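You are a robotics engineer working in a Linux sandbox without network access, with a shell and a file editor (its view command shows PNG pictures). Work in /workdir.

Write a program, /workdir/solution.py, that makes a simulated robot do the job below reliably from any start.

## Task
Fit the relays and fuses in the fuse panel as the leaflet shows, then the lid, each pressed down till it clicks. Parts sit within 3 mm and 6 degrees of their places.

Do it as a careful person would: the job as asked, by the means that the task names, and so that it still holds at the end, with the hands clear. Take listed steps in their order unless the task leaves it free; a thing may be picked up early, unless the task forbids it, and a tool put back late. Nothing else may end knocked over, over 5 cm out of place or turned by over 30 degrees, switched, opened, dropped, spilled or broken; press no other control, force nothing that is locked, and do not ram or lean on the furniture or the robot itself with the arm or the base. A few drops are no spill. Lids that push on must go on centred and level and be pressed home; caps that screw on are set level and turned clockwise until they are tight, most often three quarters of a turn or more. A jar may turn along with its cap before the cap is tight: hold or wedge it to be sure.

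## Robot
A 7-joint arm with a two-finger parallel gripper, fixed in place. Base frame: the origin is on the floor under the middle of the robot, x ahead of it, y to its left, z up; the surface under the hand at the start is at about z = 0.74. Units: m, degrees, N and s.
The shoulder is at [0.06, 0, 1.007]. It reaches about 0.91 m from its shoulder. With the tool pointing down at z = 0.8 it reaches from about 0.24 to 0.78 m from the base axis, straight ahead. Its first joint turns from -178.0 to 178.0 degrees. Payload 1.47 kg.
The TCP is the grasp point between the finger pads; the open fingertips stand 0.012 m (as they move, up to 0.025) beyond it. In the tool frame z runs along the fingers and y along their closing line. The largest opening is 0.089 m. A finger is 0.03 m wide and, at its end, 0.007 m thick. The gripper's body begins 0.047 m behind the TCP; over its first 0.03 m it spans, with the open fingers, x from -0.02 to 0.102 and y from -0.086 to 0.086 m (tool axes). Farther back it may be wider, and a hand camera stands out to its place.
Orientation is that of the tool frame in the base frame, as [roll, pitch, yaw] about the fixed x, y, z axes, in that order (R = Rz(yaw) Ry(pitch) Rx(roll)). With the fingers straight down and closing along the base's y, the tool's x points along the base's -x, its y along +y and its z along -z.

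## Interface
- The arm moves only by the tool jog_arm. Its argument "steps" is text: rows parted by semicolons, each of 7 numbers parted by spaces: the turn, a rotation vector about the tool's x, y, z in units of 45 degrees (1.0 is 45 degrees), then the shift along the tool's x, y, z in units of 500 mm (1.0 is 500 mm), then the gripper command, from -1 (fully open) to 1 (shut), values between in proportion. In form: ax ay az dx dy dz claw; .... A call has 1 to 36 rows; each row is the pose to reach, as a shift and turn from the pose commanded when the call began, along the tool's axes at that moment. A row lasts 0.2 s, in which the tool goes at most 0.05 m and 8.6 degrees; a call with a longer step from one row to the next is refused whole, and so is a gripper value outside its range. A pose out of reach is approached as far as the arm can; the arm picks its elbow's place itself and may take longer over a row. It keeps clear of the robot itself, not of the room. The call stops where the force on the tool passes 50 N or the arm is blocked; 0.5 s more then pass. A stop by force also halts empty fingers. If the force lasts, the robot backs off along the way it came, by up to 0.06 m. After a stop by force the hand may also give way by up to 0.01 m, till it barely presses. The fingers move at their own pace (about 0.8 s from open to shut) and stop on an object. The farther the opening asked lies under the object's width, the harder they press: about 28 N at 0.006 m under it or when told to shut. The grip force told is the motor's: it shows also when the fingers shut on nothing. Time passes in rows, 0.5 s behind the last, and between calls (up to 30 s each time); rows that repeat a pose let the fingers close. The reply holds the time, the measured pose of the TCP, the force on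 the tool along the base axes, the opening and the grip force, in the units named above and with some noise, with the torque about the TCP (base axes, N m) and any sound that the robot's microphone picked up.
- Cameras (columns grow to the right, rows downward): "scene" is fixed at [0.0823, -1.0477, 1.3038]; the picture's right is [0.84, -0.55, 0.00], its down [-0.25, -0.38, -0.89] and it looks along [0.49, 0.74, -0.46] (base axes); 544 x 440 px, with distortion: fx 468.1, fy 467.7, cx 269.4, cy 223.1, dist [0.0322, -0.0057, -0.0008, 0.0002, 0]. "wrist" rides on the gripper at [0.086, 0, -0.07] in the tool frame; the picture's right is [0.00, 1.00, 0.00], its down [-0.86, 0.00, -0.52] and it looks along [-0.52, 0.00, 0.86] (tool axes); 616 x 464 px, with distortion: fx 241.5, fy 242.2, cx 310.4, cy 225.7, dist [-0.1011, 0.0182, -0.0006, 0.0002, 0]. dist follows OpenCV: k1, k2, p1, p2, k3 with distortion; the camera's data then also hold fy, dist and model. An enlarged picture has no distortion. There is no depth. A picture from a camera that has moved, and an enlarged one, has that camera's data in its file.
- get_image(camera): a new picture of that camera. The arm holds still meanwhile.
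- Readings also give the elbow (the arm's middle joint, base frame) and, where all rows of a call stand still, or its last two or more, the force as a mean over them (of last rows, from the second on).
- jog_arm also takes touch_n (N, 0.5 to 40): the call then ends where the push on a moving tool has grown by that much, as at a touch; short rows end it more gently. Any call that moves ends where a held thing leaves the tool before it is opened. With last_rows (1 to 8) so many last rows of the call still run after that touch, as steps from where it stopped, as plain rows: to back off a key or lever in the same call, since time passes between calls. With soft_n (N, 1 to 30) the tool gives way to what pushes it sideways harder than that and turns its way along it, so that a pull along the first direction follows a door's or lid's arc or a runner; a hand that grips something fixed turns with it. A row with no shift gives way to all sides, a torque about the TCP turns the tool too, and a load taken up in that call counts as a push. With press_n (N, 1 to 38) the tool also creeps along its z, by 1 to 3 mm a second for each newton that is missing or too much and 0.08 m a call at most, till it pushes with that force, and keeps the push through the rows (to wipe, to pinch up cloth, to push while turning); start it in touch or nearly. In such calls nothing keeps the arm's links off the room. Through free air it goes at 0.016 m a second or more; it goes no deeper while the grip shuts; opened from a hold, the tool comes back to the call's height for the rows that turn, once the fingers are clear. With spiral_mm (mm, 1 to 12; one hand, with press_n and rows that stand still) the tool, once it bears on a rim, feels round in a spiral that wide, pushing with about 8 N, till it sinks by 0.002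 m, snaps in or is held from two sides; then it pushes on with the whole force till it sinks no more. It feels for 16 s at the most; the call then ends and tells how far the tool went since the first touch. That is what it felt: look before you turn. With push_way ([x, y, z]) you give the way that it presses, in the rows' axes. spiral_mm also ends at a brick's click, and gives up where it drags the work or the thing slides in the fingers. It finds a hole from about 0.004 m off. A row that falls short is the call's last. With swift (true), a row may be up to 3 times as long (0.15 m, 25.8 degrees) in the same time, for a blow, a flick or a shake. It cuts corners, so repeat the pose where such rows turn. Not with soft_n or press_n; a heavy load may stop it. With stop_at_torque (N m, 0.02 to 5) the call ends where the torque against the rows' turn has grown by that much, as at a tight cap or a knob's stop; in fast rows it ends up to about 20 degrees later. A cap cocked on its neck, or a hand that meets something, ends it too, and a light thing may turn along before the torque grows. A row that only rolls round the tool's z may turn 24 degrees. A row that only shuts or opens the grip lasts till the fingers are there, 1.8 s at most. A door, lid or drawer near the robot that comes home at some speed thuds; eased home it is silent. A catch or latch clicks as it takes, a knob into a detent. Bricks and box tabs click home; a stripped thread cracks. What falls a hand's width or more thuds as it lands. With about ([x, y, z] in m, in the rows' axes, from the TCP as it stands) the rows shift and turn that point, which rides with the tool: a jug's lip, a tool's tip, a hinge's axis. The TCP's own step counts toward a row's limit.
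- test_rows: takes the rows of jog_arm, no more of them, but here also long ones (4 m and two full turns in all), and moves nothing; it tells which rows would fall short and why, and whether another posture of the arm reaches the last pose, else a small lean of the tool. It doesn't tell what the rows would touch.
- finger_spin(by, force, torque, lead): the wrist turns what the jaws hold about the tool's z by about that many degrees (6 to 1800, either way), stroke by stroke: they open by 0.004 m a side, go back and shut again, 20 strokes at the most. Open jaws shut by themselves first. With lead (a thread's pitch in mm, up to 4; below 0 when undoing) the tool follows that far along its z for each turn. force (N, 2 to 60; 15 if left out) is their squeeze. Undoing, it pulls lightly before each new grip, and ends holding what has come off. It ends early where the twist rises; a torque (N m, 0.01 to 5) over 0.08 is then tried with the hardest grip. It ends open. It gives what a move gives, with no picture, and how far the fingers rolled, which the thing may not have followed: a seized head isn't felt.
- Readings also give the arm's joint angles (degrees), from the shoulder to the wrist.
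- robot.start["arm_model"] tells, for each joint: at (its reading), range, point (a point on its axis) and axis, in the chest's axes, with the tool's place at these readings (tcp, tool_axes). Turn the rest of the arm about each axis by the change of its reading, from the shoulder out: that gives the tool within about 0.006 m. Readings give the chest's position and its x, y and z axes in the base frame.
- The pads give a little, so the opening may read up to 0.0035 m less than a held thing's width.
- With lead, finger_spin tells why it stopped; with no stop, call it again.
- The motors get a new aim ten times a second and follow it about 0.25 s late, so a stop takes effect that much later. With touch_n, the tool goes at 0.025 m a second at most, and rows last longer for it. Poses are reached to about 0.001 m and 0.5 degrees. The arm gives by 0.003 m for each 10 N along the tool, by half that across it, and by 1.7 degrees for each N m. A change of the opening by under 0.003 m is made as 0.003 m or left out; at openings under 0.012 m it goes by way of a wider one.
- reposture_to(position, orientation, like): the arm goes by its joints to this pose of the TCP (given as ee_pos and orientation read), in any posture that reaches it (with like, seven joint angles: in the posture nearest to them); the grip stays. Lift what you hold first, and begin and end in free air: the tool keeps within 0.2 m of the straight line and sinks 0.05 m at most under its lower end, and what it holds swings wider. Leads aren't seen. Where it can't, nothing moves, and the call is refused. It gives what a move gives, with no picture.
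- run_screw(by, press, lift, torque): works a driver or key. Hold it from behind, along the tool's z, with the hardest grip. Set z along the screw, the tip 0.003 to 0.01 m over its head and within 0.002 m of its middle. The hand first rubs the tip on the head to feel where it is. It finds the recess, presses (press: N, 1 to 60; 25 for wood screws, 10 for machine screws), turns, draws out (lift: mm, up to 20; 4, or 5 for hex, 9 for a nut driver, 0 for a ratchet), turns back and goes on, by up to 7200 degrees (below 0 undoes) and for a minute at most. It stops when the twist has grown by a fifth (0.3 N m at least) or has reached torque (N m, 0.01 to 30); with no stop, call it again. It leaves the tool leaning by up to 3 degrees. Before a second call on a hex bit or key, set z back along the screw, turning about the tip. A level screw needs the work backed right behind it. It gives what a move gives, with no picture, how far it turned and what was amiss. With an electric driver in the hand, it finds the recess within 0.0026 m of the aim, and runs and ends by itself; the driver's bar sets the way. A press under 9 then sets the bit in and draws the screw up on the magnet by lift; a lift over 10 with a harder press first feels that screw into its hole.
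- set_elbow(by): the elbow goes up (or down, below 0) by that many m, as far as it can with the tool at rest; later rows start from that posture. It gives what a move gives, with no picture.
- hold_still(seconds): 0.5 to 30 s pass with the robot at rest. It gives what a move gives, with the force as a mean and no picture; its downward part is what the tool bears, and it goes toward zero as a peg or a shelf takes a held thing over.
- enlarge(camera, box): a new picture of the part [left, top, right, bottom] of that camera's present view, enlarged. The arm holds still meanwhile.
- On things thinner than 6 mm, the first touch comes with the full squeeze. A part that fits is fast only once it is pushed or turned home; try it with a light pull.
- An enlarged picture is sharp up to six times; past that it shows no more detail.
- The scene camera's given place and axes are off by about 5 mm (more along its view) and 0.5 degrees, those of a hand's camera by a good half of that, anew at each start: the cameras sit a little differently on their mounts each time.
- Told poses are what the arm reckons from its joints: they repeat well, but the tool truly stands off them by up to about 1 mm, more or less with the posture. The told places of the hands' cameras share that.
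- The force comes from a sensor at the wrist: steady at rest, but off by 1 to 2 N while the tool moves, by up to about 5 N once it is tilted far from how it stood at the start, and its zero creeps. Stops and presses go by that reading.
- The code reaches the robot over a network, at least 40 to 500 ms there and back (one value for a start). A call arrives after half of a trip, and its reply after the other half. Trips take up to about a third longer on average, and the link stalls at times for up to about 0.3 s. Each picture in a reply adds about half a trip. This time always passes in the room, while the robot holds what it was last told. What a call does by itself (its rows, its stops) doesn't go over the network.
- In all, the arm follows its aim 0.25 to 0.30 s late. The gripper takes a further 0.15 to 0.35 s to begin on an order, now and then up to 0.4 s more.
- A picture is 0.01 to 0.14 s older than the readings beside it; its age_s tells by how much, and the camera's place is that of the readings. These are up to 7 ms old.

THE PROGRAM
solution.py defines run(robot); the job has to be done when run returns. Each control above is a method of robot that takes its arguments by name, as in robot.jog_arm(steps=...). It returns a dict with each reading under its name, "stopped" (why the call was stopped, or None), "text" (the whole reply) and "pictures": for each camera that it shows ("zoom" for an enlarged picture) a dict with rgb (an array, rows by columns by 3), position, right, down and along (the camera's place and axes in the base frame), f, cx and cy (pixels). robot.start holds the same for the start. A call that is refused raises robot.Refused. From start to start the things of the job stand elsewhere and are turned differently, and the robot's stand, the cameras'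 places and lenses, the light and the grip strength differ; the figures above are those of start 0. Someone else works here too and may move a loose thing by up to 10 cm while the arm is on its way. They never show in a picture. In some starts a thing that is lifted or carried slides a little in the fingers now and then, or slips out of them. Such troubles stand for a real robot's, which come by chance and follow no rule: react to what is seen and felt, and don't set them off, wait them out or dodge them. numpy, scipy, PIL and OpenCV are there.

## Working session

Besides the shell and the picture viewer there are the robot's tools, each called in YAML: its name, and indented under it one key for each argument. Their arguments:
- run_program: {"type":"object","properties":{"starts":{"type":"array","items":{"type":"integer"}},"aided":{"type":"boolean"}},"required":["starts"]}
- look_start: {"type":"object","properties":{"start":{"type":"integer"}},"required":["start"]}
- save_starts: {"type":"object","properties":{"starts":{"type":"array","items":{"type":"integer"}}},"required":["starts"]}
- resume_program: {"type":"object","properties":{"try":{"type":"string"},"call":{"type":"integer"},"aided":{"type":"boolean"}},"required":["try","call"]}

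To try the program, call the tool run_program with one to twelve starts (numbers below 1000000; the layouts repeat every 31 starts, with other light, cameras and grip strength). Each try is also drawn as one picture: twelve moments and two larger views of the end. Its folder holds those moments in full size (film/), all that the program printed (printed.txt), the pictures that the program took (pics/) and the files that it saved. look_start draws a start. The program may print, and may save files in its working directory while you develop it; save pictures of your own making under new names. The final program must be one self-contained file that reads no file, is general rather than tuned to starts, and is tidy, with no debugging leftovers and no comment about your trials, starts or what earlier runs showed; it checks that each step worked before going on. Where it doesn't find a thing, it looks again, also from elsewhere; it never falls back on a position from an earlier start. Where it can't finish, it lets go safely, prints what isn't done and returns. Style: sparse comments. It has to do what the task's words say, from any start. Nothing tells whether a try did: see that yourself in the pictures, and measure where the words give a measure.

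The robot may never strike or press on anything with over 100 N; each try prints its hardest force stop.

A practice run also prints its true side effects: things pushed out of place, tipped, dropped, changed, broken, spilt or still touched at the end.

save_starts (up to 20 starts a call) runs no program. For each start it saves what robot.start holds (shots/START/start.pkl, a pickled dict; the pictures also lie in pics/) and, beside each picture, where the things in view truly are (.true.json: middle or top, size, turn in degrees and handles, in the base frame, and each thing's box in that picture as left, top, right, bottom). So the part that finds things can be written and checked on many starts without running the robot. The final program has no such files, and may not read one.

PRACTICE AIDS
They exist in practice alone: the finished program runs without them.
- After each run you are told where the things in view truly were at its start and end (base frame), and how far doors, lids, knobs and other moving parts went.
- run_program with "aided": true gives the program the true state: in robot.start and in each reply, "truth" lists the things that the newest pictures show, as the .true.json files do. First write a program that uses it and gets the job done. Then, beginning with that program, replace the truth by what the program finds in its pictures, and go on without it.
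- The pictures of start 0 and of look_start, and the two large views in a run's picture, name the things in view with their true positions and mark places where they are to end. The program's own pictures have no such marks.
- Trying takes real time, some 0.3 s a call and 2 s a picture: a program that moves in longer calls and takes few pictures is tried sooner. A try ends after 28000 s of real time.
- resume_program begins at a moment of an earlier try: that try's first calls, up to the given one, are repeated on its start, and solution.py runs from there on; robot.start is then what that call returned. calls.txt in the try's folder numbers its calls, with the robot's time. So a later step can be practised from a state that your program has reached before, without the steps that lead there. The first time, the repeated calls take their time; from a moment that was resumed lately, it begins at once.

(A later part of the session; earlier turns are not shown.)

```bash
cd /workdir && sed -n 560,1130p solution.py
```

```text
FUSE_BLADE, RELAY_BLADE = 12.5, 11.0


def blades(xs, ys, width, length):
    return [Block((x - width / 2, x + width / 2), (y - 0.5, y + 0.5), (-length, 0), radius=0.3, trim=1.3, step=1.0)
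            for x in xs for y in ys]


def part_shape(kind):
    tint = np.array(TINTS[kind])
    if kind in FUSES:
        return [Block((-14, 14), (-4, 4), (0, 20), tint, 0.7),
                Block((-14.5, 14.5), (-4.6, 4.6), (19, 22), tint, 0.3, floor=False), *blades((-8, 8), (0,), 8, FUSE_BLADE)]
    pins = blades((-6, 6), (-8, 8), 6.3, RELAY_BLADE)
    if kind == "flasher":
        return [Block((-14, 14), (-14, 14), (0, 6), radius=0.8), Can(13.5, (6, 32.3), 2.0), *pins]
    return [Block((-14, 14), (-14, 14), (0, 27.3), tint, 1.6), *pins]


SHAPES = {kind: part_shape(kind) for kind in TINTS}


def family_of(kind):
    return "fuse" if kind in FUSES else kind if kind == "flasher" else "relay"


def name_of(kind):
    return kind if kind == "lid" else kind + (" fuse" if kind in FUSES else " relay")


class Part:
    """`floor` is the height that the fingertips feel for beside it, `seat` its height over its socket when home."""

    floor, seat, radius = TABLE, 0.0, 0.05

    def __init__(self, kind, place):
        self.kind, self.name, self.place, self.shape = kind, name_of(kind), place, SHAPES[kind]
        self.fuse, self.round = kind in FUSES, kind == "flasher"
        self.sockets = FUSE_SOCKETS if self.fuse else RELAY_SOCKETS
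        self.blade = (FUSE_BLADE if self.fuse else RELAY_BLADE) * MM
        self.height = (22 if self.fuse else 32 if self.round else 27) * MM
        self.half = np.array((14.5, 4.5) if self.fuse else (14, 14)) * MM
        self.pivot = self.height / 2 * EZ
        (a, b), (c, d) = self.half / MM, (12, 0.5) if self.fuse else (9.2, 8.5)
        self.ranges = [((-a, a), (-b, b), (0, self.height / MM)), ((-c, c), (-d, d), (-self.blade / MM, 0))]
        self.corners = np.array([corner for box in self.ranges for corner in itertools.product(*box)]) * MM

    @property
    def middle(self):
        return apply(self.place, self.pivot)

    @property
    def upright(self):
        return self.place[2, 2] > 0.97

    @property
    def lying(self):
        return np.linalg.norm(self.place[2, :2], 2 if self.round else np.inf) > 0.99

    @property
    def top(self):
        return apply(self.place, self.corners[:8])[:, 2].max()

    @property
    def level(self):
        """How low the fingertips may go beside it."""
        bottom = apply(self.place, self.corners[:8])[:, 2].min()
        return TABLE if bottom < TABLE + 3 * MM else bottom + 2 * MM

    def laid(self, spot, yaw, roll=0):
        """Its pose on its side on the table, with its top toward `yaw`."""
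        place = turn(EZ, yaw + 90) @ turn(EX, 90) @ turn(EZ, roll) @ shift(z=-self.height / 2)
        return shift(spot[0], spot[1], TABLE + self.half[int(roll % 180 != 90)]) @ place


# The panel's frame: origin in the middle of its deck, x from the fuses to the relays.
DECK_HEIGHT, RACK_HEIGHT = 35 * MM, 16 * MM
FUSE_SOCKETS = [shift(-24 * MM, (88 - 22 * k) * MM) for k in range(9)]
RELAY_SOCKETS = [shift(27 * MM, (82 - 41 * k) * MM) for k in range(5)]
RACK_SLOTS = ([shift(-35 * MM, (72 - 36 * k) * MM) for k in range(5)]
              + [shift(35 * MM, (54 - 36 * k) * MM) for k in range(4)])
RACK_PAIRS = [shift(0, 60 * k * MM) for k in range(-2, 3)]

# The leaflet's steps: the kind of part and its socket, counted from the left.
STEPS = [("black", 0), ("black", 2), ("flasher", 4), ("purple", 3), ("white", 1), ("yellow", 1), ("yellow", 4),
         ("yellow", 7), ("green", 3), ("green", 6), ("orange", 2), ("orange", 8), ("red", 5), ("blue", 0)]


def slots(places, length, offsets=(0,)):
    return [Patch((x - length / 2, x + length / 2), (y + d - 1.33, y + d + 1.33), 0, DARK)
            for x, y in (p[:2, 3] / MM for p in places) for d in offsets]


STRIPS = [Patch((x - 5, x + 5), (-105, 105), 0.3, BRIGHT) for x in (-49.5, 3.5)]
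PANEL = STRIPS + slots(FUSE_SOCKETS, 26.3) + slots(RELAY_SOCKETS, 20.9, (-8, 8))
FUSE_RACK = [Patch((-60.2, 60.2), (-95.5, 95.5), 0, EITHER, weight=0.3)] + slots(RACK_SLOTS, 26.3)
RELAY_RACK = [Patch((-25, 25), (-145.5, 145.5), 0, EITHER, weight=0.3)] + slots(RACK_PAIRS, 20.9, (-8, 8))
LID = [Block((-59.5, 59.5), (-113.5, 113.5), (0, 60), step=4, weight=0.3),
       Block((-7, 7), (-30, 30), (60, 74), DARK, 1.5)]
LEAFLET = [Patch((0, 297), (-210, 210), 0, BRIGHT, step=5)]
RIMS = [(*ranges, (0, 4.5))
        for places, a, b in ((FUSE_SOCKETS, 15.5, 5.5), (RELAY_SOCKETS, 15, 15))
        for x, y in (p[:2, 3] / MM for p in places)
        for ranges in (((x - a - 2, x + a + 2), (y - b - 2, y - b)), ((x - a - 2, x + a + 2), (y + b, y + b + 2)),
                       ((x - a - 2, x - a), (y - b, y + b)), ((x + a, x + a + 2), (y - b, y + b)))]


class Lid:
    kind = name = "lid"
    shape, sockets = LID, [np.eye(4)]
    ranges = [((-59.5, 59.5), (-113.5, 113.5), (0, 60)), ((-7, 7), (-30, 30), (60, 74))]
    height, pivot = 74 * MM, 67 * MM * EZ
    floor, seat, radius, round = TABLE + 60 * MM, -15 * MM, 0.14, False

    def __init__(self, place):
        self.place = place


def fingertip(width):
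    """How far the fingertips stand beyond the TCP at this opening."""
    return np.interp(width / MM, [0, 15, 29, 45, 60, 70, 80, 89], [24.9, 25.5, 25.3, 24, 21.6, 19.3, 16, 12]) * MM


def hand_ranges(width):
    """The hand as boxes in the tool frame, in mm: pads first, the camera last."""
    w, tip = width / 2 / MM, fingertip(width) / MM
    link = min(w + 52, 87)
    return [((-15, 15), (w, w + 7), (tip - 45, tip)), ((-15, 15), (-w - 7, -w), (tip - 45, tip)),
            ((-9, 9), (w + 7, w + 14), (tip - 45, tip - 13)), ((-9, 9), (-w - 14, -w - 7), (tip - 45, tip - 13)),
            ((-15, 15), (w, w + 22), (tip - 60, tip - 40)), ((-15, 15), (-w - 22, -w), (tip - 60, tip - 40)),
            ((-15, 15), (-link, link), (-85, tip - 55)), ((-27, 27), (-52, 52), (-80, -42)),
            ((-37, 37), (-52, 52), (-225, -80)), ((-57, -30), (-17, 17), (-130, -81)),
            ((30, 85), (-8, 8), (-128, -88)), ((72, 108), (-15, 15), (-107, -61))]


# -------------------------------------------------------------------- room

CRUISE, SKIM = 0.092, 0.03
CABLE = np.array([(56, -60, -22), (100, -60, -25), (148, -108, -28), (163, -260, -28), (225, -332, -28),
                  (600, -335, -28)]) * MM
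RANGES = {"panel": [((-60, 60), (-114, 114), (-35, -11)), ((-56, 56), (-110, 110), (-12, 0)),
                    ((-42, 44), (-100, 100), (0, 5)), ((-14, 14), (-134, 134), (-35, -24))],
          "fuse rack": [((-60.2, 60.2), (-95.5, 95.5), (-16, 0))],
          "relay rack": [((-25, 25), (-145.5, 145.5), (-16, 0))],
          "leaflet": [((-5, 302), (-215, 215), (-130, 4))],
          "lid": Lid.ranges}


class Room:
    """What is known to stand on the table: poses of the large things, loose parts and seated parts."""

    def __init__(self):
        self.things, self.parts, self.seated = {}, [], []

    def add(self, thing):
        if thing.kind == "lid":
            self.things["lid"] = thing.place
        else:
            self.parts.append(thing)

    def remove(self, thing):
        self.things.pop(thing.kind, None)
        self.parts = [part for part in self.parts if part is not thing]

    def large_boxes(self, *without):
        rows = [boxes(place, RANGES[name]) for name, place in self.things.items() if name not in without]
        if "panel" in self.things:
            cable = apply(self.things["panel"], CABLE)
            rows.append([link(a, b, 7 * MM) for a, b in zip(cable, cable[1:])])
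        return np.concatenate([NO_BOXES] + rows)

    def small_boxes(self, *without):
        rows = [boxes(part.place, part.ranges) for part in self.parts + self.seated if part not in without]
        return np.concatenate([NO_BOXES] + rows)

    def boxes(self, *without):
        return np.r_[self.large_boxes(*without), self.small_boxes(*without)]

    def over(self, name, point, margin=0.0):
        """Whether a point lies over the panel, a rack or the lid."""
        (_, x), (_, y), _ = RANGES[name][0]
        return name in self.things and bool(
            np.all(np.abs(apply(inverse(self.things[name]), point)[:2]) < np.array([x, y]) * MM + margin))

    def holds(self, part):
        """Whether a part has room at its pose among the fixed things, and something to rest on."""
        whole = boxes(part.place, part.ranges)
        solid = np.r_[boxes(self.things["panel"], RANGES["panel"][:2]), self.large_boxes("panel"),
                      self.small_boxes(*self.parts)]
        body = grown(whole[:1], -4 * MM)
        return (lowest(body)[0] > TABLE - 1.5 * MM and separation(grown(whole[:1], -3 * MM), solid)[0] > 0
                and min(lowest(whole).min() - TABLE, separation(whole, self.boxes(part)).min()) < 3 * MM)

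    def displaced(self, part):
        """The loose parts that cannot be where they were, if this one is at its pose."""
        body = grown(boxes(part.place, part.ranges[:1]), -3 * MM)
        return [other for other in self.parts if separation(body, boxes(other.place, other.ranges))[0] < 0]


def hand_boxes(tool, width, load=None):
    """The hand's boxes, and after them those of its load."""
    hand = boxes(tool, hand_ranges(width))
    return hand if load is None else np.r_[hand, boxes(tool @ load[0], load[1])]


def clearance(tool, width, obstacles, load=None):
    """The room round the hand and its load; the fingertips may be down at the table."""
    return min(separation(hand_boxes(tool, width, load), obstacles).min(), lowest(hand_boxes(tool, width)[4:]).min() - TABLE)


def lifted(tool, load=None):
    """The same pose, raised till the hand and its load pass over the things on the table."""
    return shift(z=max(TABLE + CRUISE - lowest(hand_boxes(tool, 0.03, load)).min(), 0)) @ tool


# --------------------------------------------------------------------- arm

OPEN = 0.089


class Failed(Exception):
    """A step did not work."""


class Misfit(Failed):
    """A thing did not go in."""


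class Proud(Failed):
    """A thing went in, but not home."""


def straight(start, goal, step=0.03):
    distance, angle = gap(start, goal)
    count = int(np.ceil(max(distance / step, angle / 7, 1)))
    return [blend(start, goal, k / count) for k in range(1, count + 1)]


class Arm:
    def __init__(self, robot, room):
        self.robot, self.room = robot, room
        self.lens = robot.start["pictures"]["wrist"]
        self.load = None
        self.kinematics = Kinematics(robot.start)
        self.mount = np.eye(4)
        self.opening = OPEN
        self.clicked = False
        self.unreached = []
        self.note(robot.start)

    def note(self, reply):
        self.tool = pose(reply["ee_pos"], Rotation.from_euler("xyz", reply["orientation"], degrees=True).as_matrix())
        self.joints = np.radians(reply["joint angles"])
        self.force = np.array(reply.get("mean force", reply["ft_force"]), float)
        self.width, self.squeeze = reply["width"], reply["grip_force"]
        self.stopped, self.text = reply["stopped"], reply["text"]
        self.clicked |= any(sound in self.text.lower() for sound in ("snap", "click"))

    @property
    def gripping(self):
        return self.squeeze > 4 and self.width > self.opening + 0.5 * MM

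    def follow(self, path, **options):
        """One call through these poses, each a row."""
        claw = np.clip(1 - 2 * self.opening / OPEN, -1, 1)
        back = inverse(self.tool)
        rows = [[*np.degrees(rotvec(step[:3, :3])) / 45, *step[:3, 3] / 0.5, claw] for step in (back @ p for p in path)]
        steps = ";".join(" ".join(f"{v:.6f}" for v in row) for row in rows)
        self.note(self.robot.jog_arm(steps=steps, **options))

    def along(self, path, **options):
        """Through all these poses; tells whether it ran to its end."""
        for first in range(0, len(path), 22):
            self.follow(path[first:first + 22], **options)
            if self.stopped:
                return False
        return True

    def move(self, goal, step=0.03, rest=1, **options):
        return self.along(straight(self.tool, goal, step) + [goal] * rest, **options)

    def settle(self, goal):
        """A short move, made good once if it ends off."""
        self.move(goal, 0.01)
        distance, angle = gap(self.tool, goal)
        if distance > 0.8 * MM or angle > 0.6:
            self.move(goal, 0.01)

    def rise(self, height, step=0.03):
        return self.move(shift(z=height) @ self.tool, step)

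    def feel(self, way, force=2.5, step=2 * MM):
        """Move along `way` till something is touched; tells whether it was."""
        return not self.move(shift(*way) @ self.tool, step, rest=0, touch_n=force)

    def bear(self, force, path, **options):
        """Pushes straight down with a force, or pulls up with a negative one, all along a path."""
        self.follow(path, press_n=abs(force), push_way=(-np.sign(force) * self.tool[2, :3]).tolist(), **options)

    def press(self, forces):
        """Pushes harder and harder, giving way sideways, till a click; then takes the push off."""
        for force in forces:
            if self.clicked:
                break
            self.bear(min(force, 38), [self.tool] * 10, soft_n=1)
            if force > 38 and not self.clicked:
                self.rise((38 - force) * 0.7 * MM, MM)
            if self.stopped:
                break
        self.bear(2, [self.tool] * 16, soft_n=1)

    def grip(self, opening):
        self.opening = opening
        self.follow([self.tool])

    def open(self):
        if self.opening < OPEN:
            self.grip(OPEN)

    def reposture(self, goal, joints):
        angles = Rotation.from_matrix(goal[:3, :3]).as_euler("xyz", degrees=True)
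        try:
            self.note(self.robot.reposture_to(position=goal[:3, 3].tolist(), orientation=angles.tolist(),
                                              like=np.degrees(joints).tolist()))
        except self.robot.Refused:
            self.move(goal)

    def posture(self, goal, obstacles=None, spare=0):
        """The nearest joint angles for a pose that keep the forearm clear and `spare` degrees of room; or None."""
        if any(distance < 0.01 and angle < 5 for distance, angle in (gap(goal, other) for other in self.unreached)):
            return None
        found = [q for q in self.kinematics.postures(goal) if self.kinematics.room(q) > spare]
        for q in sorted(found, key=lambda q: np.abs(q - self.joints).max() + 10 * (self.kinematics.room(q) < 15)):
            if obstacles is None or self.arm_clearance(q, obstacles) > 5 * MM:
                return q
        return None

    def strain(self, goal):
        """How far the joints have to turn to reach a pose, and how near to their ends they come."""
        joints = self.posture(goal)
        return np.abs(joints - self.joints).max() + 0.1 * max(25 - self.kinematics.room(joints), 0)

    def arm_clearance(self, joints, obstacles):
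        points = self.kinematics.forward(joints)[1]
        links = np.array([link(points[3], points[5], 0.055), link(points[5], points[6], 0.04)])
        return min(separation(links, obstacles).min(), lowest(links[:1]).min() - TABLE)

    def lifted(self, tool):
        return lifted(tool, self.load)

    def route(self, stops, obstacles):
        """Poses that lead from posture to posture, or None if something is in the way."""
        path = [self.lifted(self.kinematics.forward(stops[0])[0])]
        for a, b in zip(stops, stops[1:]):
            count = int(np.ceil(np.degrees(np.abs(b - a).max()) / 1.5)) + 1
            last = None
            for q in np.linspace(a, b, count + 1)[1:]:
                tool = self.lifted(self.kinematics.forward(q)[0])
                distance, angle = gap(path[-1], tool)
                if last is not None and (distance > 0.035 or angle > 7):
                    path += straight(path[-1], last, 0.035)
                    if min(clearance(last, self.opening, obstacles, self.load), self.arm_clearance(q, obstacles)) < 4 * MM:
                        return None
                last = tool
            path += straight(path[-1], last, 0.035)
        return path

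    def lowered(self, path, obstacles):
        """A path no higher than need be, so that a load cannot fall far."""
        drops = np.zeros(len(path))
        for k, tool in enumerate(path):
            forearm = link(apply(tool, (0, 0, -0.2)), apply(tool, (0, 0, -0.28)), 0.06)
            body = np.r_[hand_boxes(tool, self.width, self.load), [forearm]]
            body[:, 2] -= 6 * MM
            while lowest(body).min() > TABLE + SKIM and separation(body, obstacles).min() > 15 * MM:
                body[:, 2] -= 6 * MM
                drops[k] += 6 * MM
        rows = np.arange(len(path))
        drops = (drops + 0.015 * np.maximum(np.abs(rows[:, None] - rows) - 2, 0)).min(1)
        return [shift(z=-drop) @ tool for drop, tool in zip(drops, path)]

    def at(self, goal):
        distance, angle = gap(self.tool, goal)
        return distance < 4 * MM and angle < 3

    def travel(self, goal):
        """Up, across and down to a pose that is free from above; a load stays as low as it may."""
        obstacles = self.room.boxes()
        top = self.lifted(goal)
        if not self.load and gap(self.lifted(self.tool), self.tool)[0] > 2 * MM:
            self.move(self.lifted(self.tool), rest=0)
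            self.check()
        end = self.posture(top, obstacles)
        if end is None:
            raise Failed("a pose is out of reach")
        bearing = heading(goal[:3, 3] + self.tool[:3, 3])
        detour = self.posture(turn(EZ, bearing) @ tool_down((0.42, 0, TABLE + 0.2), 0))
        path = self.route([self.joints, end], obstacles)
        if path is None and detour is not None:
            path = self.route([self.joints, detour, end], obstacles)
        if path is None:
            self.unreached.append(top)
            raise Failed("the way is blocked")
        path = [self.lifted(self.tool)] + path[1:-1]
        path += straight(path[-1], top, 0.04)
        if self.load:
            path = self.lowered(path, obstacles)
            self.move(path[0], rest=0)
            self.check()
        self.along([step for a, b in zip([self.tool] + path[1:], path[1:]) for step in straight(a, b, 0.045)] + path[-1:])
        self.check()
        drift = np.degrees(np.abs(self.joints - end).max())
        if drift > 25 + 10 * bool(self.load) or not self.at(path[-1]):
            self.move(self.lifted(self.tool), rest=0)
            self.reposture(top, end)
            self.check()
            if not self.at(top):
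                self.unreached.append(top)
                raise Failed("the arm found no way")
        if gap(top, goal)[0] > MM:
            self.descend(goal)

    def descend(self, goal):
        if not self.move(goal, 0.005, touch_n=6):
            if self.load and not self.gripping:
                raise Failed(self.stopped)
            self.unreached.append(self.lifted(goal))
            self.move(self.lifted(self.tool))
            raise Failed("something is in the way")

    def check(self):
        if self.stopped:
            raise Failed(self.stopped)

    def screened(self, picture):
        view = View(picture, self.mount)
        tool = view.told @ inverse(CAMERA)
        view.screen(boxes(tool, hand_ranges(self.width - 1.6 * MM)[:6] + hand_ranges(self.width)[7:8]))
        return view

    def look(self):
        return self.screened(self.robot.get_image(camera="wrist")["pictures"]["wrist"])

    def zoom(self, point, radius):
        """An enlarged picture of what lies within `radius` of a point."""
        lens = View(self.lens, self.mount)
        lens.told = self.tool @ CAMERA
        ball = np.asarray(point) + radius * np.r_[np.eye(3), -np.eye(3)] @ lens.camera[:3, :3].T
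        pixels = lens.project(ball)
        half = np.maximum((pixels.max(0) - pixels.min(0)) / lens.size, 1 / 6).max() * lens.size / 2
        half = np.minimum(half, lens.size / 2)
        middle = np.clip(lens.project(np.asarray(point)), half, lens.size - half)
        box = [int(round(v)) for v in (*(middle - half), *(middle + half))]
        return self.screened(self.robot.enlarge(camera="wrist", box=box)["pictures"]["zoom"])


def aimed(point, distance, yaw, lean, above=0):
    """The tool pose at which the camera sees a point from a distance, so many degrees above its axis."""
    tool = tool_down((0, 0, 0), yaw, lean)
    return shift(*(np.asarray(point) - apply(tool @ CAMERA @ turn(EX, above), (0, 0, distance)))) @ tool


# ----------------------------------------------------------------- finding

class Plan:
    """A view laid flat on a level plane: rows run along x, columns along y."""

    CELL = 3 * MM

    def __init__(self, view, height):
        x, y = np.arange(0.15, 1.0, self.CELL), np.arange(-0.9, 0.9, self.CELL)
        self.points = np.stack(np.broadcast_arrays(x[:, None], y[None], height), -1)
        self.eye = view.camera[:3, 3]
        seen = apply(inverse(view.camera), self.points)
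        pixels = view.pixels(seen)
        self.valid = view.inside(pixels, 2) & (seen[..., 2] > 0.55 * np.linalg.norm(seen, axis=2))
        self.valid &= ~self.covered(view.screens, 4)
        self.log = np.log(view.colours(pixels) + 8)

    def covered(self, screens, margin):
        """Which cells show these things, or lie within so many cells of that."""
        out = np.zeros(self.valid.shape, bool)
        rays = self.points[self.valid] - self.eye
        points = self.eye + rays * (TABLE - self.eye[2]) / rays[:, 2:]
        for row in screens:
            out[self.valid] |= behind(row[None], self.eye, points)
        return cv2.dilate(out.astype(np.uint8), np.ones((2 * margin + 1,) * 2)) > 0

    def match(self, tone, layers, yaws, count):
        """The poses at which a pattern, given as (x range, y range, value) in mm, agrees best with the plan."""
        image = self.log @ np.array(tone)
        image = np.where(self.valid, image, np.median(image[self.valid])).astype(np.float32)
        half = int(max(np.hypot(np.abs(x).max(), np.abs(y).max()) for x, y, _ in layers) * MM / self.CELL) + 1
        ticks = np.arange(-half, half + 1) * self.CELL / MM
        grid = np.stack(np.broadcast_arrays(ticks[:, None], ticks[None], 0), -1)
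        best, turns = np.full(image.shape, -np.inf), np.zeros(image.shape)
        for yaw in yaws:
            u, v, _ = np.moveaxis(apply(turn(EZ, -yaw), grid), -1, 0)
            pattern, used = np.zeros(u.shape, np.float32), np.zeros(u.shape, np.float32)
            for x, y, value in layers:
                inside = (u > x[0]) & (u < x[1]) & (v > y[0]) & (v < y[1])
                pattern[inside], used[inside] = value, 1
            pattern = (pattern - pattern.sum() / used.sum()) * used
            used /= used.sum()
            spread = np.sqrt(np.maximum(cv2.filter2D(image ** 2, -1, used) - cv2.filter2D(image, -1, used) ** 2, 0))
            score = cv2.filter2D(image, -1, pattern * used) / (spread + 0.05) / np.sqrt((pattern ** 2 * used).sum())
            turns[score > best] = yaw
            best = np.maximum(best, score)
        return [pose(self.points[at]) @ turn(EZ, turns[at])
                for _, at in peaks(best * self.valid, 0.03 / self.CELL, 0.3)[:count]]


def peaks(image, apart, least):
    """Local maxima with their indices, the highest first."""
    size = 2 * int(apart / 2) + 1
    image = image.astype(np.float32)
    tops = np.argwhere((image >= cv2.dilate(image, np.ones((size, size)))) & (image > least))
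    found = []
    for at in sorted(map(tuple, tops), key=lambda at: -image[at]):
        if all(np.hypot(at[0] - b[0], at[1] - b[1]) > apart for _, b in found):
            found.append((float(image[at]), at))
    return found


def fit_level(view, shape, place, span=8, angles=(-3, 0, 3), height=0.001):
    """Fits a thing that stands level near a pose; gives the fit and the pose."""
    middle = place[:3, 3]
    guesses = [sweep(view, shape, about(middle, turn(EZ, a)) @ place, (EX, EY), span, max(span / 10, 1), 200)
               for a in angles]
    place = max(guesses, key=lambda g: g[0])[1]
    fit = Fit(lambda x: [(view, shape, about(middle, slide(x)) @ place)], (0.003, 0.003, 0.04, height))
    return fit, about(middle, slide(fit.x)) @ place


def plain(x, y, value, margin=15):
    return [((-x - margin, x + margin), (-y - margin, y + margin), 0), ((-x, x), (-y, y), value)]


class Fixture:
    """How a large thing looks: a rough pattern of one tone at some height, and its edges."""

    def __init__(self, shape, pattern, tone, height, yaws, frames=(np.eye(4),), count=2, span=8):
        self.shape, self.pattern, self.tone, self.height = shape, pattern, tone, TABLE + height
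        self.yaws, self.frames, self.count, self.span = yaws, frames, count, span

    def find(self, view, screens):
        """Fits, as (fit, pose), at the places where the pattern shows."""
        plan = Plan(view, self.height)
        plan.valid &= ~plan.covered(screens, 1)
        if plan.valid.sum() < 500:
            return []
        return [fit_level(view, self.shape, place @ frame, self.span)
                for place in plan.match(self.tone, self.pattern, self.yaws, self.count) for frame in self.frames]


GREY, WOOD = (0.33, 0.34, 0.33), (2, 0, -2)
FIXTURES = {
    "leaflet": Fixture(LEAFLET, [((-24, 21), (-250, 250), 0), ((0, 21), (-214, 214), 1)], GREY, 0,
                       range(-45, 46, 3), (turn(EY, -63),), span=20),
    "panel": Fixture(PANEL, plain(56, 110, -1) + [((x - 5, x + 5), (-105, 105), 0.6) for x in (-49.5, 3.5)],
                     GREY, DECK_HEIGHT, range(0, 360, 5)),
    "fuse rack": Fixture(FUSE_RACK, plain(60, 95, 1), WOOD, RACK_HEIGHT, range(0, 180, 5), (np.eye(4), HALF_TURN)),
    "relay rack": Fixture(RELAY_RACK, plain(25, 145, 1), WOOD, RACK_HEIGHT, range(0, 180, 5)),
    "lid": Fixture(LID, plain(9, 32, -1), GREY, 68 * MM, range(0, 180, 6), (shift(z=-68 * MM),), count=4)}


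def fit_free(view, shape, place):
    """Fits a level thing, allowing for a camera that is somewhat off."""
    place = fit_level(view, shape, place, 10, (-1.5, 0, 1.5), 0.004)[1]
    fit = Fit(lambda x: [(view, shape, place @ twist(x))], (0.003, 0.003, 0.004, 0.015, 0.015, 0.015))
    return fit, place @ twist(fit.x)
```

```bash
cd /workdir && sed -n 1130,1700p solution.py
```

```text
    return fit, place @ twist(fit.x)


def calibrate(sightings):
    """The camera's true mount and the panel's pose, from views of the panel and its fitted poses."""
    marks = np.array([(x, y, 0) for x in (-45, 35) for y in (-90, 0, 90)]) * MM
    first = sightings[0][1]
    start = pose((*first[:2, 3], TABLE + DECK_HEIGHT)) @ turn(EZ, heading(first[:3, 0]))
    spread = np.array([0.004] * 3 + [0.01] * 3 + [0.02, 0.02, 0.05, 0.0003])

    def misses(x):
        out = [x]
        x = x * spread
        for view, place in sightings:
            seen = apply(inverse(view.camera) @ place, marks)
            model = apply(inverse(view.told @ twist(x)) @ start @ slide(x[6:]), marks)
            out.append((model[:, :2] * seen[:, 2:] / model[:, 2:] - seen[:, :2]).ravel() / (0.6 * MM))
        return np.concatenate(out)

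    best = least_squares(misses, np.zeros(10))
    return twist(best.x * spread), start @ slide((best.x * spread)[6:])


# ------------------------------------------------------------- loose parts

def local_median(image, known, size):
    """The median round each cell, with unknown cells filled in from the known ones."""
    weight = known.astype(np.float32)[..., None]
    blurred = cv2.GaussianBlur(np.dstack([image * weight, weight]), (0, 0), size / 2)
    filled = np.where(known[..., None], image, blurred[..., :3] / (blurred[..., 3:] + 1e-9))
    return cv2.medianBlur(np.clip((filled - 2) * 70, 0, 255).astype(np.uint8), size) / 70 + 2


def oddness(view, room):
    """How much each spot of the table and the racks differs from its surroundings, and how well it is seen."""
    plan = Plan(view, TABLE + RACK_HEIGHT)
    known = plan.valid & ~plan.covered(grown(room.boxes(), 2 * MM), 1)
    change = plan.log - local_median(plan.log, known, 31)
    for name in {"fuse rack", "relay rack"} & set(room.things):
        x, y, _ = np.abs(np.moveaxis(apply(inverse(room.things[name]), plan.points), -1, 0)) / MM
        top = (x < RANGES[name][0][0][1] - 3) & (y < RANGES[name][0][1][1] - 3) & plan.valid
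        top &= ~plan.covered(room.boxes(name), 1)
        if top.any():
            change[top] = (cv2.medianBlur(plan.log, 3) - np.median(plan.log[top], axis=0))[top]
            known |= top
    light = change.mean(2)
    odd = np.minimum(np.abs(light) + 1.5 * np.linalg.norm(change - light[..., None], axis=2), 0.5)
    seen = cv2.GaussianBlur(known.astype(np.float32), (0, 0), 2.7)
    return cv2.GaussianBlur((odd * known).astype(np.float32), (0, 0), 2.7), seen, plan.points


def spots_to_see(views, room, least=0.07):
    """Places where something small seems to lie, as (score, point), the plainest first."""
    odd, seen, points = zip(*(oddness(view, room) for view in views))
    score = sum(odd) / (sum(seen) + 0.25)
    clutter = cv2.medianBlur(np.clip(score * 400, 0, 255).astype(np.uint8), 41) / 400
    score -= 1.5 * clutter
    radius = np.linalg.norm(points[0][..., :2], axis=2)
    x, y, _ = np.abs(np.moveaxis(apply(inverse(room.things["panel"]), points[0]), -1, 0))
    score *= (radius > 0.25) * (radius < 0.95) * np.where((x < 0.34) & (y < 0.64), 1, 0.5)
    return [(value, points[0][at]) for value, at in peaks(score, 0.024 / Plan.CELL, least)]


def rest_poses(part, spot, room):
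    """The ways a part can rest near a spot, as (pose, how far to search in mm)."""
    level, rolls = TABLE, range(0, 180, 30 if part.round else 90)
    found = []
    for name, seats in (("fuse rack", RACK_SLOTS), ("relay rack", RACK_PAIRS)):
        rack = room.things[name]
        if part.fuse == (name == "fuse rack"):
            found += [(rack @ seat, 3) for seat in seats if np.linalg.norm((rack @ seat)[:2, 3] - spot[:2]) < 0.03]
        if room.over(name, spot):
            level += RACK_HEIGHT
    found += [(shift(z=level - TABLE) @ part.laid(spot, yaw, roll), 15) for yaw in range(0, 360, 10) for roll in rolls]
    ends = [shift(z=part.height) @ turn(EX, 180)]
    if not part.fuse:
        ends.append(shift(z=part.blade))
    elif level > TABLE:
        ends.append(np.eye(4))
    found += [(shift(*spot[:2], level) @ turn(EZ, yaw) @ end, 15) for yaw in range(0, 180, 10) for end in ends]
    return found


def fit_part(view, part, place):
    """Fits a resting part near a pose; a round one may have rolled."""
    middle = apply(place, part.pivot)

    def moved(x):
        return about(middle, twist(x)) @ place @ turn(EZ, x[6])

    fit = Fit(lambda x: [(view, part.shape, moved(x))], (0.002, 0.002, 0.0004, 0.004, 0.004, 0.08, 8 if part.round else 0.01),
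              (2.0, 1.3, 0.8, 0.5, 0.4))
    return fit, moved(fit.x)


def likely_poses(view, part, poses):
    """Fits at the best of these poses for each side that may be up, as (fit, pose); short searches all count."""
    guesses = [(*sweep(view, part.shape, place, (EX, EY), span, 1.5, 70), span) for place, span in poses]
    guesses.sort(key=lambda guess: -guess[0])
    sides, fits = [], []
    for rank, (_, place, span) in enumerate(guesses):
        side = round(place[2, 2]), abs(place[2, 0]) > 0.7
        if rank < 3 or span < 10 or sides.count(side) < 2:
            sides += [side] * (span >= 10)
            fits.append(fit_part(view, part, place))
    return fits


def body_colours(view, part, low, high):
    """The colours on those faces of a part that the camera sees, between two heights in mm."""
    a, b = 0.7 * part.half
    eye = apply(inverse(part.place), view.camera[:3, 3])
    ticks = np.linspace(-1, 1, 7)
    u, z = (v.ravel() for v in np.meshgrid(ticks, np.linspace(low, high, 7) * MM))
    if abs(eye[0]) / part.half[0] > abs(eye[1]) / part.half[1]:
        points = np.c_[0 * u + np.sign(eye[0]) * part.half[0], b * u, z]
    else:
        points = np.c_[a * u, 0 * u + np.sign(eye[1]) * part.half[1], z]
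    return view.colours(view.project(apply(part.place, points))) + 2


def kind_of(view, part, grey):
    """The kind that a fitted shape has by its colours, and whether they suit that shape."""
    body, base = body_colours(view, part, 9, 19), body_colours(view, part, 1.5, 4.5)
    tint = np.median(body, axis=0) / grey
    hue = np.degrees(np.arctan2(3 ** 0.5 * (tint[1] - tint[2]), 2 * tint[0] - tint[1] - tint[2]))
    colour = min(HUES, key=lambda name: abs(wrap(hue - HUES[name])))
    saturation = np.ptp(tint) / tint.max()
    ring = view.colours(view.project([part.middle + apply(turn(EZ, a), 0.036 * EX) for a in range(0, 360, 6)]))
    light = np.median(body.mean(1)) / np.sqrt(np.median(ring.mean(1)) * grey.mean())
    shine = np.percentile(body.mean(1), 80) / np.median(base.mean(1))
    if part.fuse:
        return (colour, saturation > 0.2) if colour in FUSES else ("blue", False)
    if part.round:
        return "flasher", saturation < 0.35 and shine > 1.35
    if saturation > 0.3:
        return "purple", colour == "purple"
    return "white" if light > 1.0 else "black", shine < 1.5


def judge(view, blank, room, grey, refit):
    """A fitted shape as the kind of part that its colours show: (score, fit, part)."""
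    kind, suits = kind_of(view, blank, grey)
    part = Part(kind, blank.place)
    fit, part.place = refit(part)
    doubts = 30 * (not suits) + 20 * bool(room.displaced(part)) + 6 * (abs(part.place[2, 0]) > 0.7)
    return fit.evidence - doubts - 1000 * (not room.holds(part)), fit, part


def identify(view, spot, room, grey, expected=None):
    """The likeliest part to rest near a spot, as (score, fit, part)."""
    found = []
    for family in FAMILIES:
        blank = Part(family, None)
        poses = rest_poses(blank, spot, room)
        if expected is not None and expected.fuse == blank.fuse:
            poses.append((expected.place, 6))
        for _, blank.place in likely_poses(view, blank, poses):
            found.append(judge(view, blank, room, grey, lambda part: fit_part(view, part, part.place)))
    return max(found, key=lambda option: option[0])


# ------------------------------------------------------ parts in any pose

def stances(count, rolls):
    """Evenly spread ways in which a thing may be turned."""
    for k in range(count):
        slant = np.degrees(np.arccos(1 - (2 * k + 1) / count))
        yield from (turn(EZ, 137.5 * k) @ turn(EY, slant) @ turn(EZ, roll + 7 * k) for roll in rolls)


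def fit_loose(views, thing, place, reaches):
    """Fits a thing to several views at once, each of which may be a little off."""
    middle = apply(place, thing.pivot)
    ways = [view.crosswise(middle) for view in views]

    def scene(x):
        moved = about(middle, twist(x)) @ place
        return [(view, thing.shape, pose(x[6 + 2 * k:8 + 2 * k] @ ways[k]) @ moved) for k, view in enumerate(views)]

    fit = Fit(scene, [0.003] * 3 + [0.12] * 3 + [0.0002] * 2 * len(views), reaches)
    return fit, about(middle, twist(fit.x)) @ place


def any_poses(views, thing, spot, turns, span=22):
    """Fits of a thing that lies somehow within `span` mm of a spot, as (fit, pose), the best first."""
    ticks = np.arange(-span, span + 1, 2.0)
    offsets = np.array([o for o in itertools.product(ticks, repeat=3) if np.linalg.norm(o) <= span])
    ways = [view.crosswise(spot) for view in views]
    flats = [np.unique(2 * np.round(offsets @ way.T / 2), axis=0, return_inverse=True) for way in ways]
    guesses = []
    for turned in turns:
        place = pose(spot) @ turned @ pose(-thing.pivot)
        scores = sum(edge_scores(view, thing.shape, place, way, flat, 2, 50)[index.ravel()]
                     for view, way, (flat, index) in zip(views, ways, flats))
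        guesses.append((scores.max(), pose(offsets[scores.argmax()] * MM) @ place))
    guesses.sort(key=lambda guess: -guess[0])
    fits = [fit_loose(views, thing, place, (3, 2, 1.3, 0.8)) for _, place in guesses[:40]]
    fits.sort(key=lambda found: -found[0].evidence)
    fits = [fit_loose(views, thing, place, (1.5, 1, 0.7, 0.5, 0.4)) for _, place in fits[:12]]
    return sorted(fits, key=lambda found: -found[0].evidence)


def make_out(views, spot, families, room, grey):
    """The part that several views show near a spot, however it leans; or None."""
    found = []
    for family in families:
        blank = Part(family, None)
        for _, blank.place in any_poses(views, blank, spot, stances(110, range(0, 180, 20))):
            view = max(views, key=lambda view: len(Outline(view, blank.shape, blank.place).points))
            found.append(judge(view, blank, room, grey, lambda part: fit_loose(views, part, part.place, (0.6, 0.4))))
    found.sort(key=lambda option: -option[0])
    return next((part for score, fit, part in found[:1] if score > 15 * len(views) and fit.support > 0.55), None)


def new_edges(view, before, height):
    """Where a picture has edges that an earlier one from nearly the same place has not, from 0 to 1."""
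    grid = np.stack(np.meshgrid(*map(np.arange, view.size)), -1)
    pixels = before.project(view.on_plane(grid, height)).reshape(grid.shape)
    new, old = (np.dstack(np.gradient(np.log(cv2.GaussianBlur(image, (0, 0), 1.4) + 15), axis=(0, 1)))
                for image in (view.rgb, before.colours(pixels)))
    unlike = np.min([np.linalg.norm(new - np.roll(old, step, (0, 1)), axis=2)
                     for step in itertools.product((-1, 0, 1), repeat=2)], 0)
    strength = np.linalg.norm(new, axis=2)
    fresh = np.minimum(strength, 1.5 * unlike - 0.5 * strength) / (0.008 + 2 * np.median(unlike))
    return cv2.medianBlur((np.clip(fresh - 1, 0, 1) * before.inside(pixels, 2)).astype(np.float32), 5)


def changed_spots(views, masks, place, ranges):
    """Points in a box round which these views show new edges, the plainest first."""
    points = apply(place, np.stack(np.meshgrid(*(np.arange(*span, 3) for span in ranges)), -1) * MM).reshape(-1, 3)
    shares = []
    for view, mask in zip(views, masks):
        blur = 15 * MM * view.focal[0] / np.linalg.norm(place[:3, 3] - view.camera[:3, 3])
        pixels = view.project(points)
        shares.append(cv2.GaussianBlur(mask, (0, 0), blur, borderType=cv2.BORDER_CONSTANT)[tuple(np.clip(pixels, 0, view.size - 1).astype(int).T[::-1])])
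    score = np.mean(shares, 0) + np.median(shares, 0) + np.min(shares, 0)
    spots = []
    while score.max() > 0.12 and len(spots) < 2:
        spots.append(points[score.argmax()])
        score[np.linalg.norm((points - spots[-1])[:, :2], axis=1) < 0.03] = 0
    return spots


# ----------------------------------------------------------------- looking

OUTLOOKS = [[(0.6, 0), (0.6, -25), (0.6, -50), (0.6, 22), (0.6, 44)],
            [(0.45, 62), (0.42, 37), (0.4, 11), (0.4, -12), (0.42, -37), (0.45, -62)],
            [(0.7, -55), (0.7, -33), (0.66, -10), (0.66, 10), (0.7, 32), (0.65, 55)]]
CATCHES = {"panel": ((-80, 81), (-135, 136), (-30, 50)), "lid": ((-60, 61), (-114, 115), (63, 90))}


class Eyes:
    """Finds the things of the job with the wrist camera."""

    def __init__(self, arm, room):
        self.arm, self.room = arm, room
        self.grey = np.ones(3)
        self.rounds = 0
        self.before, self.bare = {}, []

    def overviews(self):
        """Pictures of the whole table, each time from other places."""
        arm, views = self.arm, []
        arm.open()
        for radius, bearing in OUTLOOKS[self.rounds % len(OUTLOOKS)]:
            try:
                arm.travel(aimed(apply(turn(EZ, bearing), (radius, 0, TABLE)), 0.42, bearing, 33))
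            except Failed:
                continue
            views.append(arm.look())
        self.rounds += 1
        return views

    def go_over(self, point, distance, without, turned, leaning):
        """Brings the camera to where it has a free, slanting view of a point, about so turned and leaning."""
        arm = self.arm
        arm.open()
        obstacles = self.room.boxes()
        screens = self.room.large_boxes(without)
        rim = point + np.array([(x, y, 0) for x in (-0.018, 0.018) for y in (-0.018, 0.018)])
        options = []
        for lean, swing in itertools.product((4, 14, 24, 38, 50, -8, -18), range(-120, 121, 30)):
            tool = aimed(point, distance, heading(point) + swing, lean, 10)
            hidden = behind(screens, (tool @ CAMERA)[:3, 3], rim).sum()
            options.append((abs(lean - leaning) + 0.15 * abs(swing - turned) + 15 * hidden, arm.lifted(tool)))
        for _, tool in sorted(options, key=lambda option: option[0]):
            if clearance(tool, OPEN, obstacles) > 0.01 and arm.posture(tool, obstacles, 10) is not None:
                return arm.travel(tool)
        raise Failed("there is no place to look from")

    def zoom(self, point, radius, without=None):
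        """An enlarged picture, with what is known to hide things in it."""
        view = self.arm.zoom(point, radius)
        view.screen(grown(self.room.large_boxes(without, "panel"), -MM),
                    *(boxes(part.place, part.ranges) for part in self.room.seated))
        if "panel" in self.room.things:
            panel = self.room.things["panel"]
            view.screen(grown(boxes(panel, RANGES["panel"][:2]), -MM), boxes(panel, RIMS))
        return view

    def close_up(self, point, radius, distance=0.22, without=None, turned=0, leaning=4):
        """An enlarged picture of a point from nearby, or None."""
        try:
            self.go_over(point, distance, without, turned, leaning)
        except Failed:
            return None
        return self.zoom(point, radius, without)

    def around(self, point, radius, distance=0.22, without=None):
        """Pictures of a point from three sides."""
        views = [self.close_up(point, radius, distance, without, *side) for side in ((-60, -8), (0, 50), (60, -8))]
        return [view for view in views if view]

    def drift(self, view, name):
        """The move that brings the panel or the fuse rack to where this view shows it."""
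        place = self.room.things[name]
        fit = Fit(lambda x: [(view, FIXTURES[name].shape, place @ slide(x))], (0.002, 0.002, 0.005, 1e-6))
        return place @ slide(fit.x) @ inverse(place) if fit.support > 0.5 and fit.seen > 25 else np.eye(4)

    def recheck(self, thing):
        """Makes sure from here that a thing is still in its place, and refines that place."""
        view = self.zoom(apply(thing.place, thing.pivot), 0.8 * thing.radius, thing.kind)
        if thing.kind == "lid":
            fit, place = fit_level(view, LID, thing.place, 5, height=0.0003)
        else:
            fit, place = fit_part(view, thing, sweep(view, thing.shape, thing.place, (EX, EY), 5, 0.7)[1])
        distance, angle = gap(place, thing.place)
        if fit.support < (0.55 if thing.kind == "lid" or thing.level == TABLE else 0.45) or distance > 5 * MM or angle > 8:
            raise Failed(f"the {thing.name} is not where it was")
        thing.place = place

    def confirm(self, name, place, turned=0):
        """Looks closely at a large thing; tells whether it is there."""
        fixture = FIXTURES[name]
        middle = np.r_[place[:2, 3], fixture.height]
        view = self.close_up(middle, 0.15, 0.27, name, turned)
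        if not view:
            return False
        fit, place = fit_level(view, fixture.shape, place, height=0.0003)
        if fit.support > 0.6 and fit.evidence > 30:
            self.room.things[name] = place
            return True
        return False

    def candidates(self, name, views):
        """Where a large thing may stand, the likeliest place first."""
        screens = grown(self.room.large_boxes(name), 4 * MM)
        fits = sorted((f for view in views for f in FIXTURES[name].find(view, screens)), key=lambda f: -f[0].evidence)
        places = []
        for fit, place in fits:
            if fit.support > 0.45 and all(np.dot(gap(place, other), (200, 0.1)) > 2 for other in places):
                places.append(place)
        return places[:4]

    def calibrate(self, place):
        """Finds the camera's mount from several views of the panel; tells whether the panel is there."""
        arm, sightings = self.arm, []
        for yaw, lean, distance in ((0, 33, 0.42), (90, 30, 0.24), (0, 10, 0.2), (-90, 0, 0.2), (-150, 0, 0.22)):
            try:
                arm.travel(aimed(place[:3, 3], distance, yaw, lean))
            except Failed:
                continue
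            view = arm.zoom(place[:3, 3], 0.12)
            fit, seen = fit_free(view, PANEL, place)
            if fit.support > 0.7:
                sightings.append((view, seen))
            elif not sightings:
                break
        if len(sightings) >= 3:
            arm.mount, self.room.things["panel"] = calibrate(sightings)
        return len(sightings) >= 3

    def find_things(self, names):
        """Finds large things; gives the last overviews."""
        things = self.room.things
        for name in names:
            things.pop(name, None)
        for _ in OUTLOOKS:
            views = self.overviews()
            for name in [name for name in names if name not in things]:
                for view in views:
                    view.mount = self.arm.mount
                for place in self.candidates(name, views):
                    if name == "leaflet":
                        things[name] = place
                    if name in things or (self.calibrate(place) if name == "panel" else self.confirm(name, place)):
                        break
                if "panel" in names and name == "panel" and name not in things:
                    break
            if all(name in things for name in names):
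                break
        return views

    def balance(self, views):
        """Takes the table's colour for grey."""
        plans = [Plan(view, TABLE) for view in views]
        screens = self.room.large_boxes()
        cells = [plan.log[plan.valid & ~plan.covered(screens, 3) & (np.abs(plan.points[..., 1]) < 0.5)] for plan in plans]
        self.grey = np.exp(np.median(np.concatenate(cells), axis=0)) - 6

    def study(self, spot, views=None, families=None):
        """A missing part that lies near a spot in whatever pose, or None."""
        views = views or self.around(spot, 0.055)
        families = families or sorted({family_of(kind) for kind in self.missing()})
        return make_out(views, spot, families, self.room, self.grey) if len(views) > 1 else None

    def examine(self, spot, expected=None, turned=0):
        """The part at a spot, from a close look, and from more of them if it is in doubt; or None."""
        view = self.close_up(spot, 0.05, turned=turned)
        if not view:
            return None
        score, fit, part = identify(view, spot, self.room, self.grey, expected)
        if score > 15 and fit.support > 0.75:
            return part
        other = score > 10 and self.study(part.middle, families=FAMILIES[:1] if part.fuse else FAMILIES[1:])
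        return other or (part if score > 15 and fit.support > 0.6 else None)

    def watch(self, name):
        """Takes pictures of the panel or the lid, by which a part that falls on it can be told later."""
        place = self.room.things[name]
        top = apply(place, (0, 0, np.mean(CATCHES[name][2]) * MM))
        self.before[name] = place, top, self.around(top, 0.135, 0.27, name)

    def find_strays(self, name):
        """Looks for missing parts where the panel or the lid has changed since it was watched."""
        place, top, earlier = self.before[name]
        views, masks = [], []
        self.arm.open()
        for before in earlier:
            try:
                self.arm.travel(before.told @ inverse(CAMERA))
            except Failed:
                continue
            views.append(self.zoom(top, 0.135))
            masks.append(new_edges(views[-1], before, top[2]))
            views[-1].heed = cv2.dilate(masks[-1], np.ones((5, 5)))
        for spot in changed_spots(views, masks, place, CATCHES[name]) if views else ():
            if self.missing() and not self.known(spot, 0.015):
                self.note(self.study(spot, views) or not self.room.over(name, spot) and self.examine(spot))

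    def known(self, point, distance=0.022):
        return any(np.linalg.norm(part.middle[:2] - point[:2]) < distance for part in self.room.parts)

    def note(self, part):
        if part and not self.known(part.middle, 0.006):
            for other in self.room.displaced(part):
                self.room.remove(other)
            self.room.add(part)

    def review(self, thing):
        """Looks closely where a thing should be and notes what is there; tells whether it was found."""
        room = self.room
        room.remove(thing)
        if thing.kind == "lid":
            return any(self.confirm("lid", shift(z=TABLE - thing.place[2, 3]) @ thing.place, turned) for turned in (0, 90))
        before = list(room.parts)
        if room.over("panel", thing.middle, 0.01):
            self.find_strays("panel")
        else:
            spot = np.minimum(thing.middle, (1, 1, TABLE + 0.035))
            self.note(self.examine(spot, thing) or self.examine(spot, thing, 90))
        found = [part for part in room.parts if part not in before and part.kind == thing.kind]
        for part in found:
            if part.upright and thing.upright and not part.fuse:
                rolls = [part.place, part.place @ turn(EZ, 90)]
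                part.place = max(rolls, key=lambda place: abs(place[:3, 0] @ thing.place[:3, 0]))
        return bool(found)

    def missing(self):
        """The kinds of parts whose places are not known."""
        kinds = [kind for kind, _ in STEPS]
        for part in self.room.parts + self.room.seated:
            if part.kind in kinds:
                kinds.remove(part.kind)
        return kinds

    def find_parts(self, views):
        """Looks closely at each spot that stands out in these overviews, till no part is missing."""
        spots = spots_to_see(views, self.room)[:32]
        spots.sort(key=lambda found: any(np.linalg.norm(found[1] - other) < 0.01 for other in self.bare))
        for _, spot in spots:
            if self.missing() and not self.known(spot):
                self.note(self.examine(spot))
                if not self.known(spot):
                    self.bare.append(spot)
        for spot in [spot for _, spot in spots if not self.known(spot)][:2]:
            if self.missing():
                raised = any(self.room.over(name, spot) for name in ("fuse rack", "relay rack"))
                self.note(self.study(spot + raised * RACK_HEIGHT * EZ))

    def search(self, afresh=False):
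        """Looks for what is missing; if that fails, or `afresh`, it trusts no loose part's place."""
        room = self.room
        for attempt in range(len(OUTLOOKS) + 1):
            if afresh:
                room.parts = []
            for name in CATCHES:
                if self.missing() and (afresh or attempt == 0):
                    self.find_strays(name)
            lid = room.things.get("lid")
            if self.missing() or lid is None:
                views = self.find_things(("lid",))
                if lid is not None:
                    room.things.setdefault("lid", lid)
                self.find_parts(views)
            if not self.missing():
                return
            afresh = attempt == 1

    def survey(self):
        views = self.find_things(FIXTURES)
        if len(self.room.things) < len(FIXTURES):
            raise Failed("not found: " + ", ".join(name for name in FIXTURES if name not in self.room.things))
        self.balance(views)
        for name in CATCHES:
            self.watch(name)
        self.find_parts(views)


# ---------------------------------------------------------------- planning

TILT = -23.0
RELEASE = 8 * MM
ACTIONS = ("seat", "stand", "lay", "move", "drag")


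class Grip:
    """Where the tool goes to take a thing, how wide that is there, and how far the fingers open.

    With a `way`, the shut fingers draw the thing along instead.
    """

    def __init__(self, tool, span, opening, widest=None, way=None):
        self.tool, self.span, self.opening, self.widest, self.way = tool, span, opening, widest or span, way

    @property
    def depth(self):
        """The height of the fingertips' lowest edge once they have closed."""
        return lowest(boxes(self.tool, hand_ranges(self.span)[:2])).min()


def edge_pose(edge, yaw, lean, span):
    """The tool pose at which the fingertips' lowest edge stands at a point."""
    return tool_down(edge, yaw, lean) @ shift(15 * MM if lean > 0 else -15 * MM, 0, -fingertip(span))


def centred_pose(spot, yaw, lean, span):
    """The tool pose at which the pads close on what lies on a spot."""
    back = 15 * MM * (1 - abs(lean) / 45) * abs(1 - abs(lean) / 45) * (1 if lean > 0 else -1)
    return edge_pose(spot - back * turn(EZ, yaw)[:3, 0], yaw, lean, span)


def tilted_grips(part):
    """Slanting grips on a lying part that let the hand stand it up, as (cost, grip)."""
    axis, span = part.place[:3, 2], 2 * part.half[int(abs(part.place[2, 0]) > 0.7)]
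    edge = np.r_[(part.place[:3, 3] + axis * (25 if part.fuse else 21) * MM)[:2], part.level]
    tool = edge_pose(edge, heading(axis), TILT, span)
    return [(0.2 * (14 - extra) + 0.3 * abs(aside), Grip(tool @ shift(y=aside * MM), span, span + extra * MM))
            for extra, aside in ((14, 0), (10, 0), (7, 0), (11, 2), (11, -2), (14, 4), (14, -4))]


def top_grips(part):
    """Grips from above on a standing part, closing along its slots, as (cost, grip)."""
    span = 27 * MM if part.round else 2 * part.half[0]
    spot = part.place[:3, 3] + (8 * MM + fingertip(span)) * EZ
    yaws = [heading(part.place[:3, 1]) + half for half in (0, 180)]
    return [(0.02 * abs(wrap(yaw - heading(spot) + 45)) + 0.3 * (12 - extra),
             Grip(tool_down(spot, yaw), span, span + extra * MM)) for yaw in yaws for extra in (12, 7)]
```

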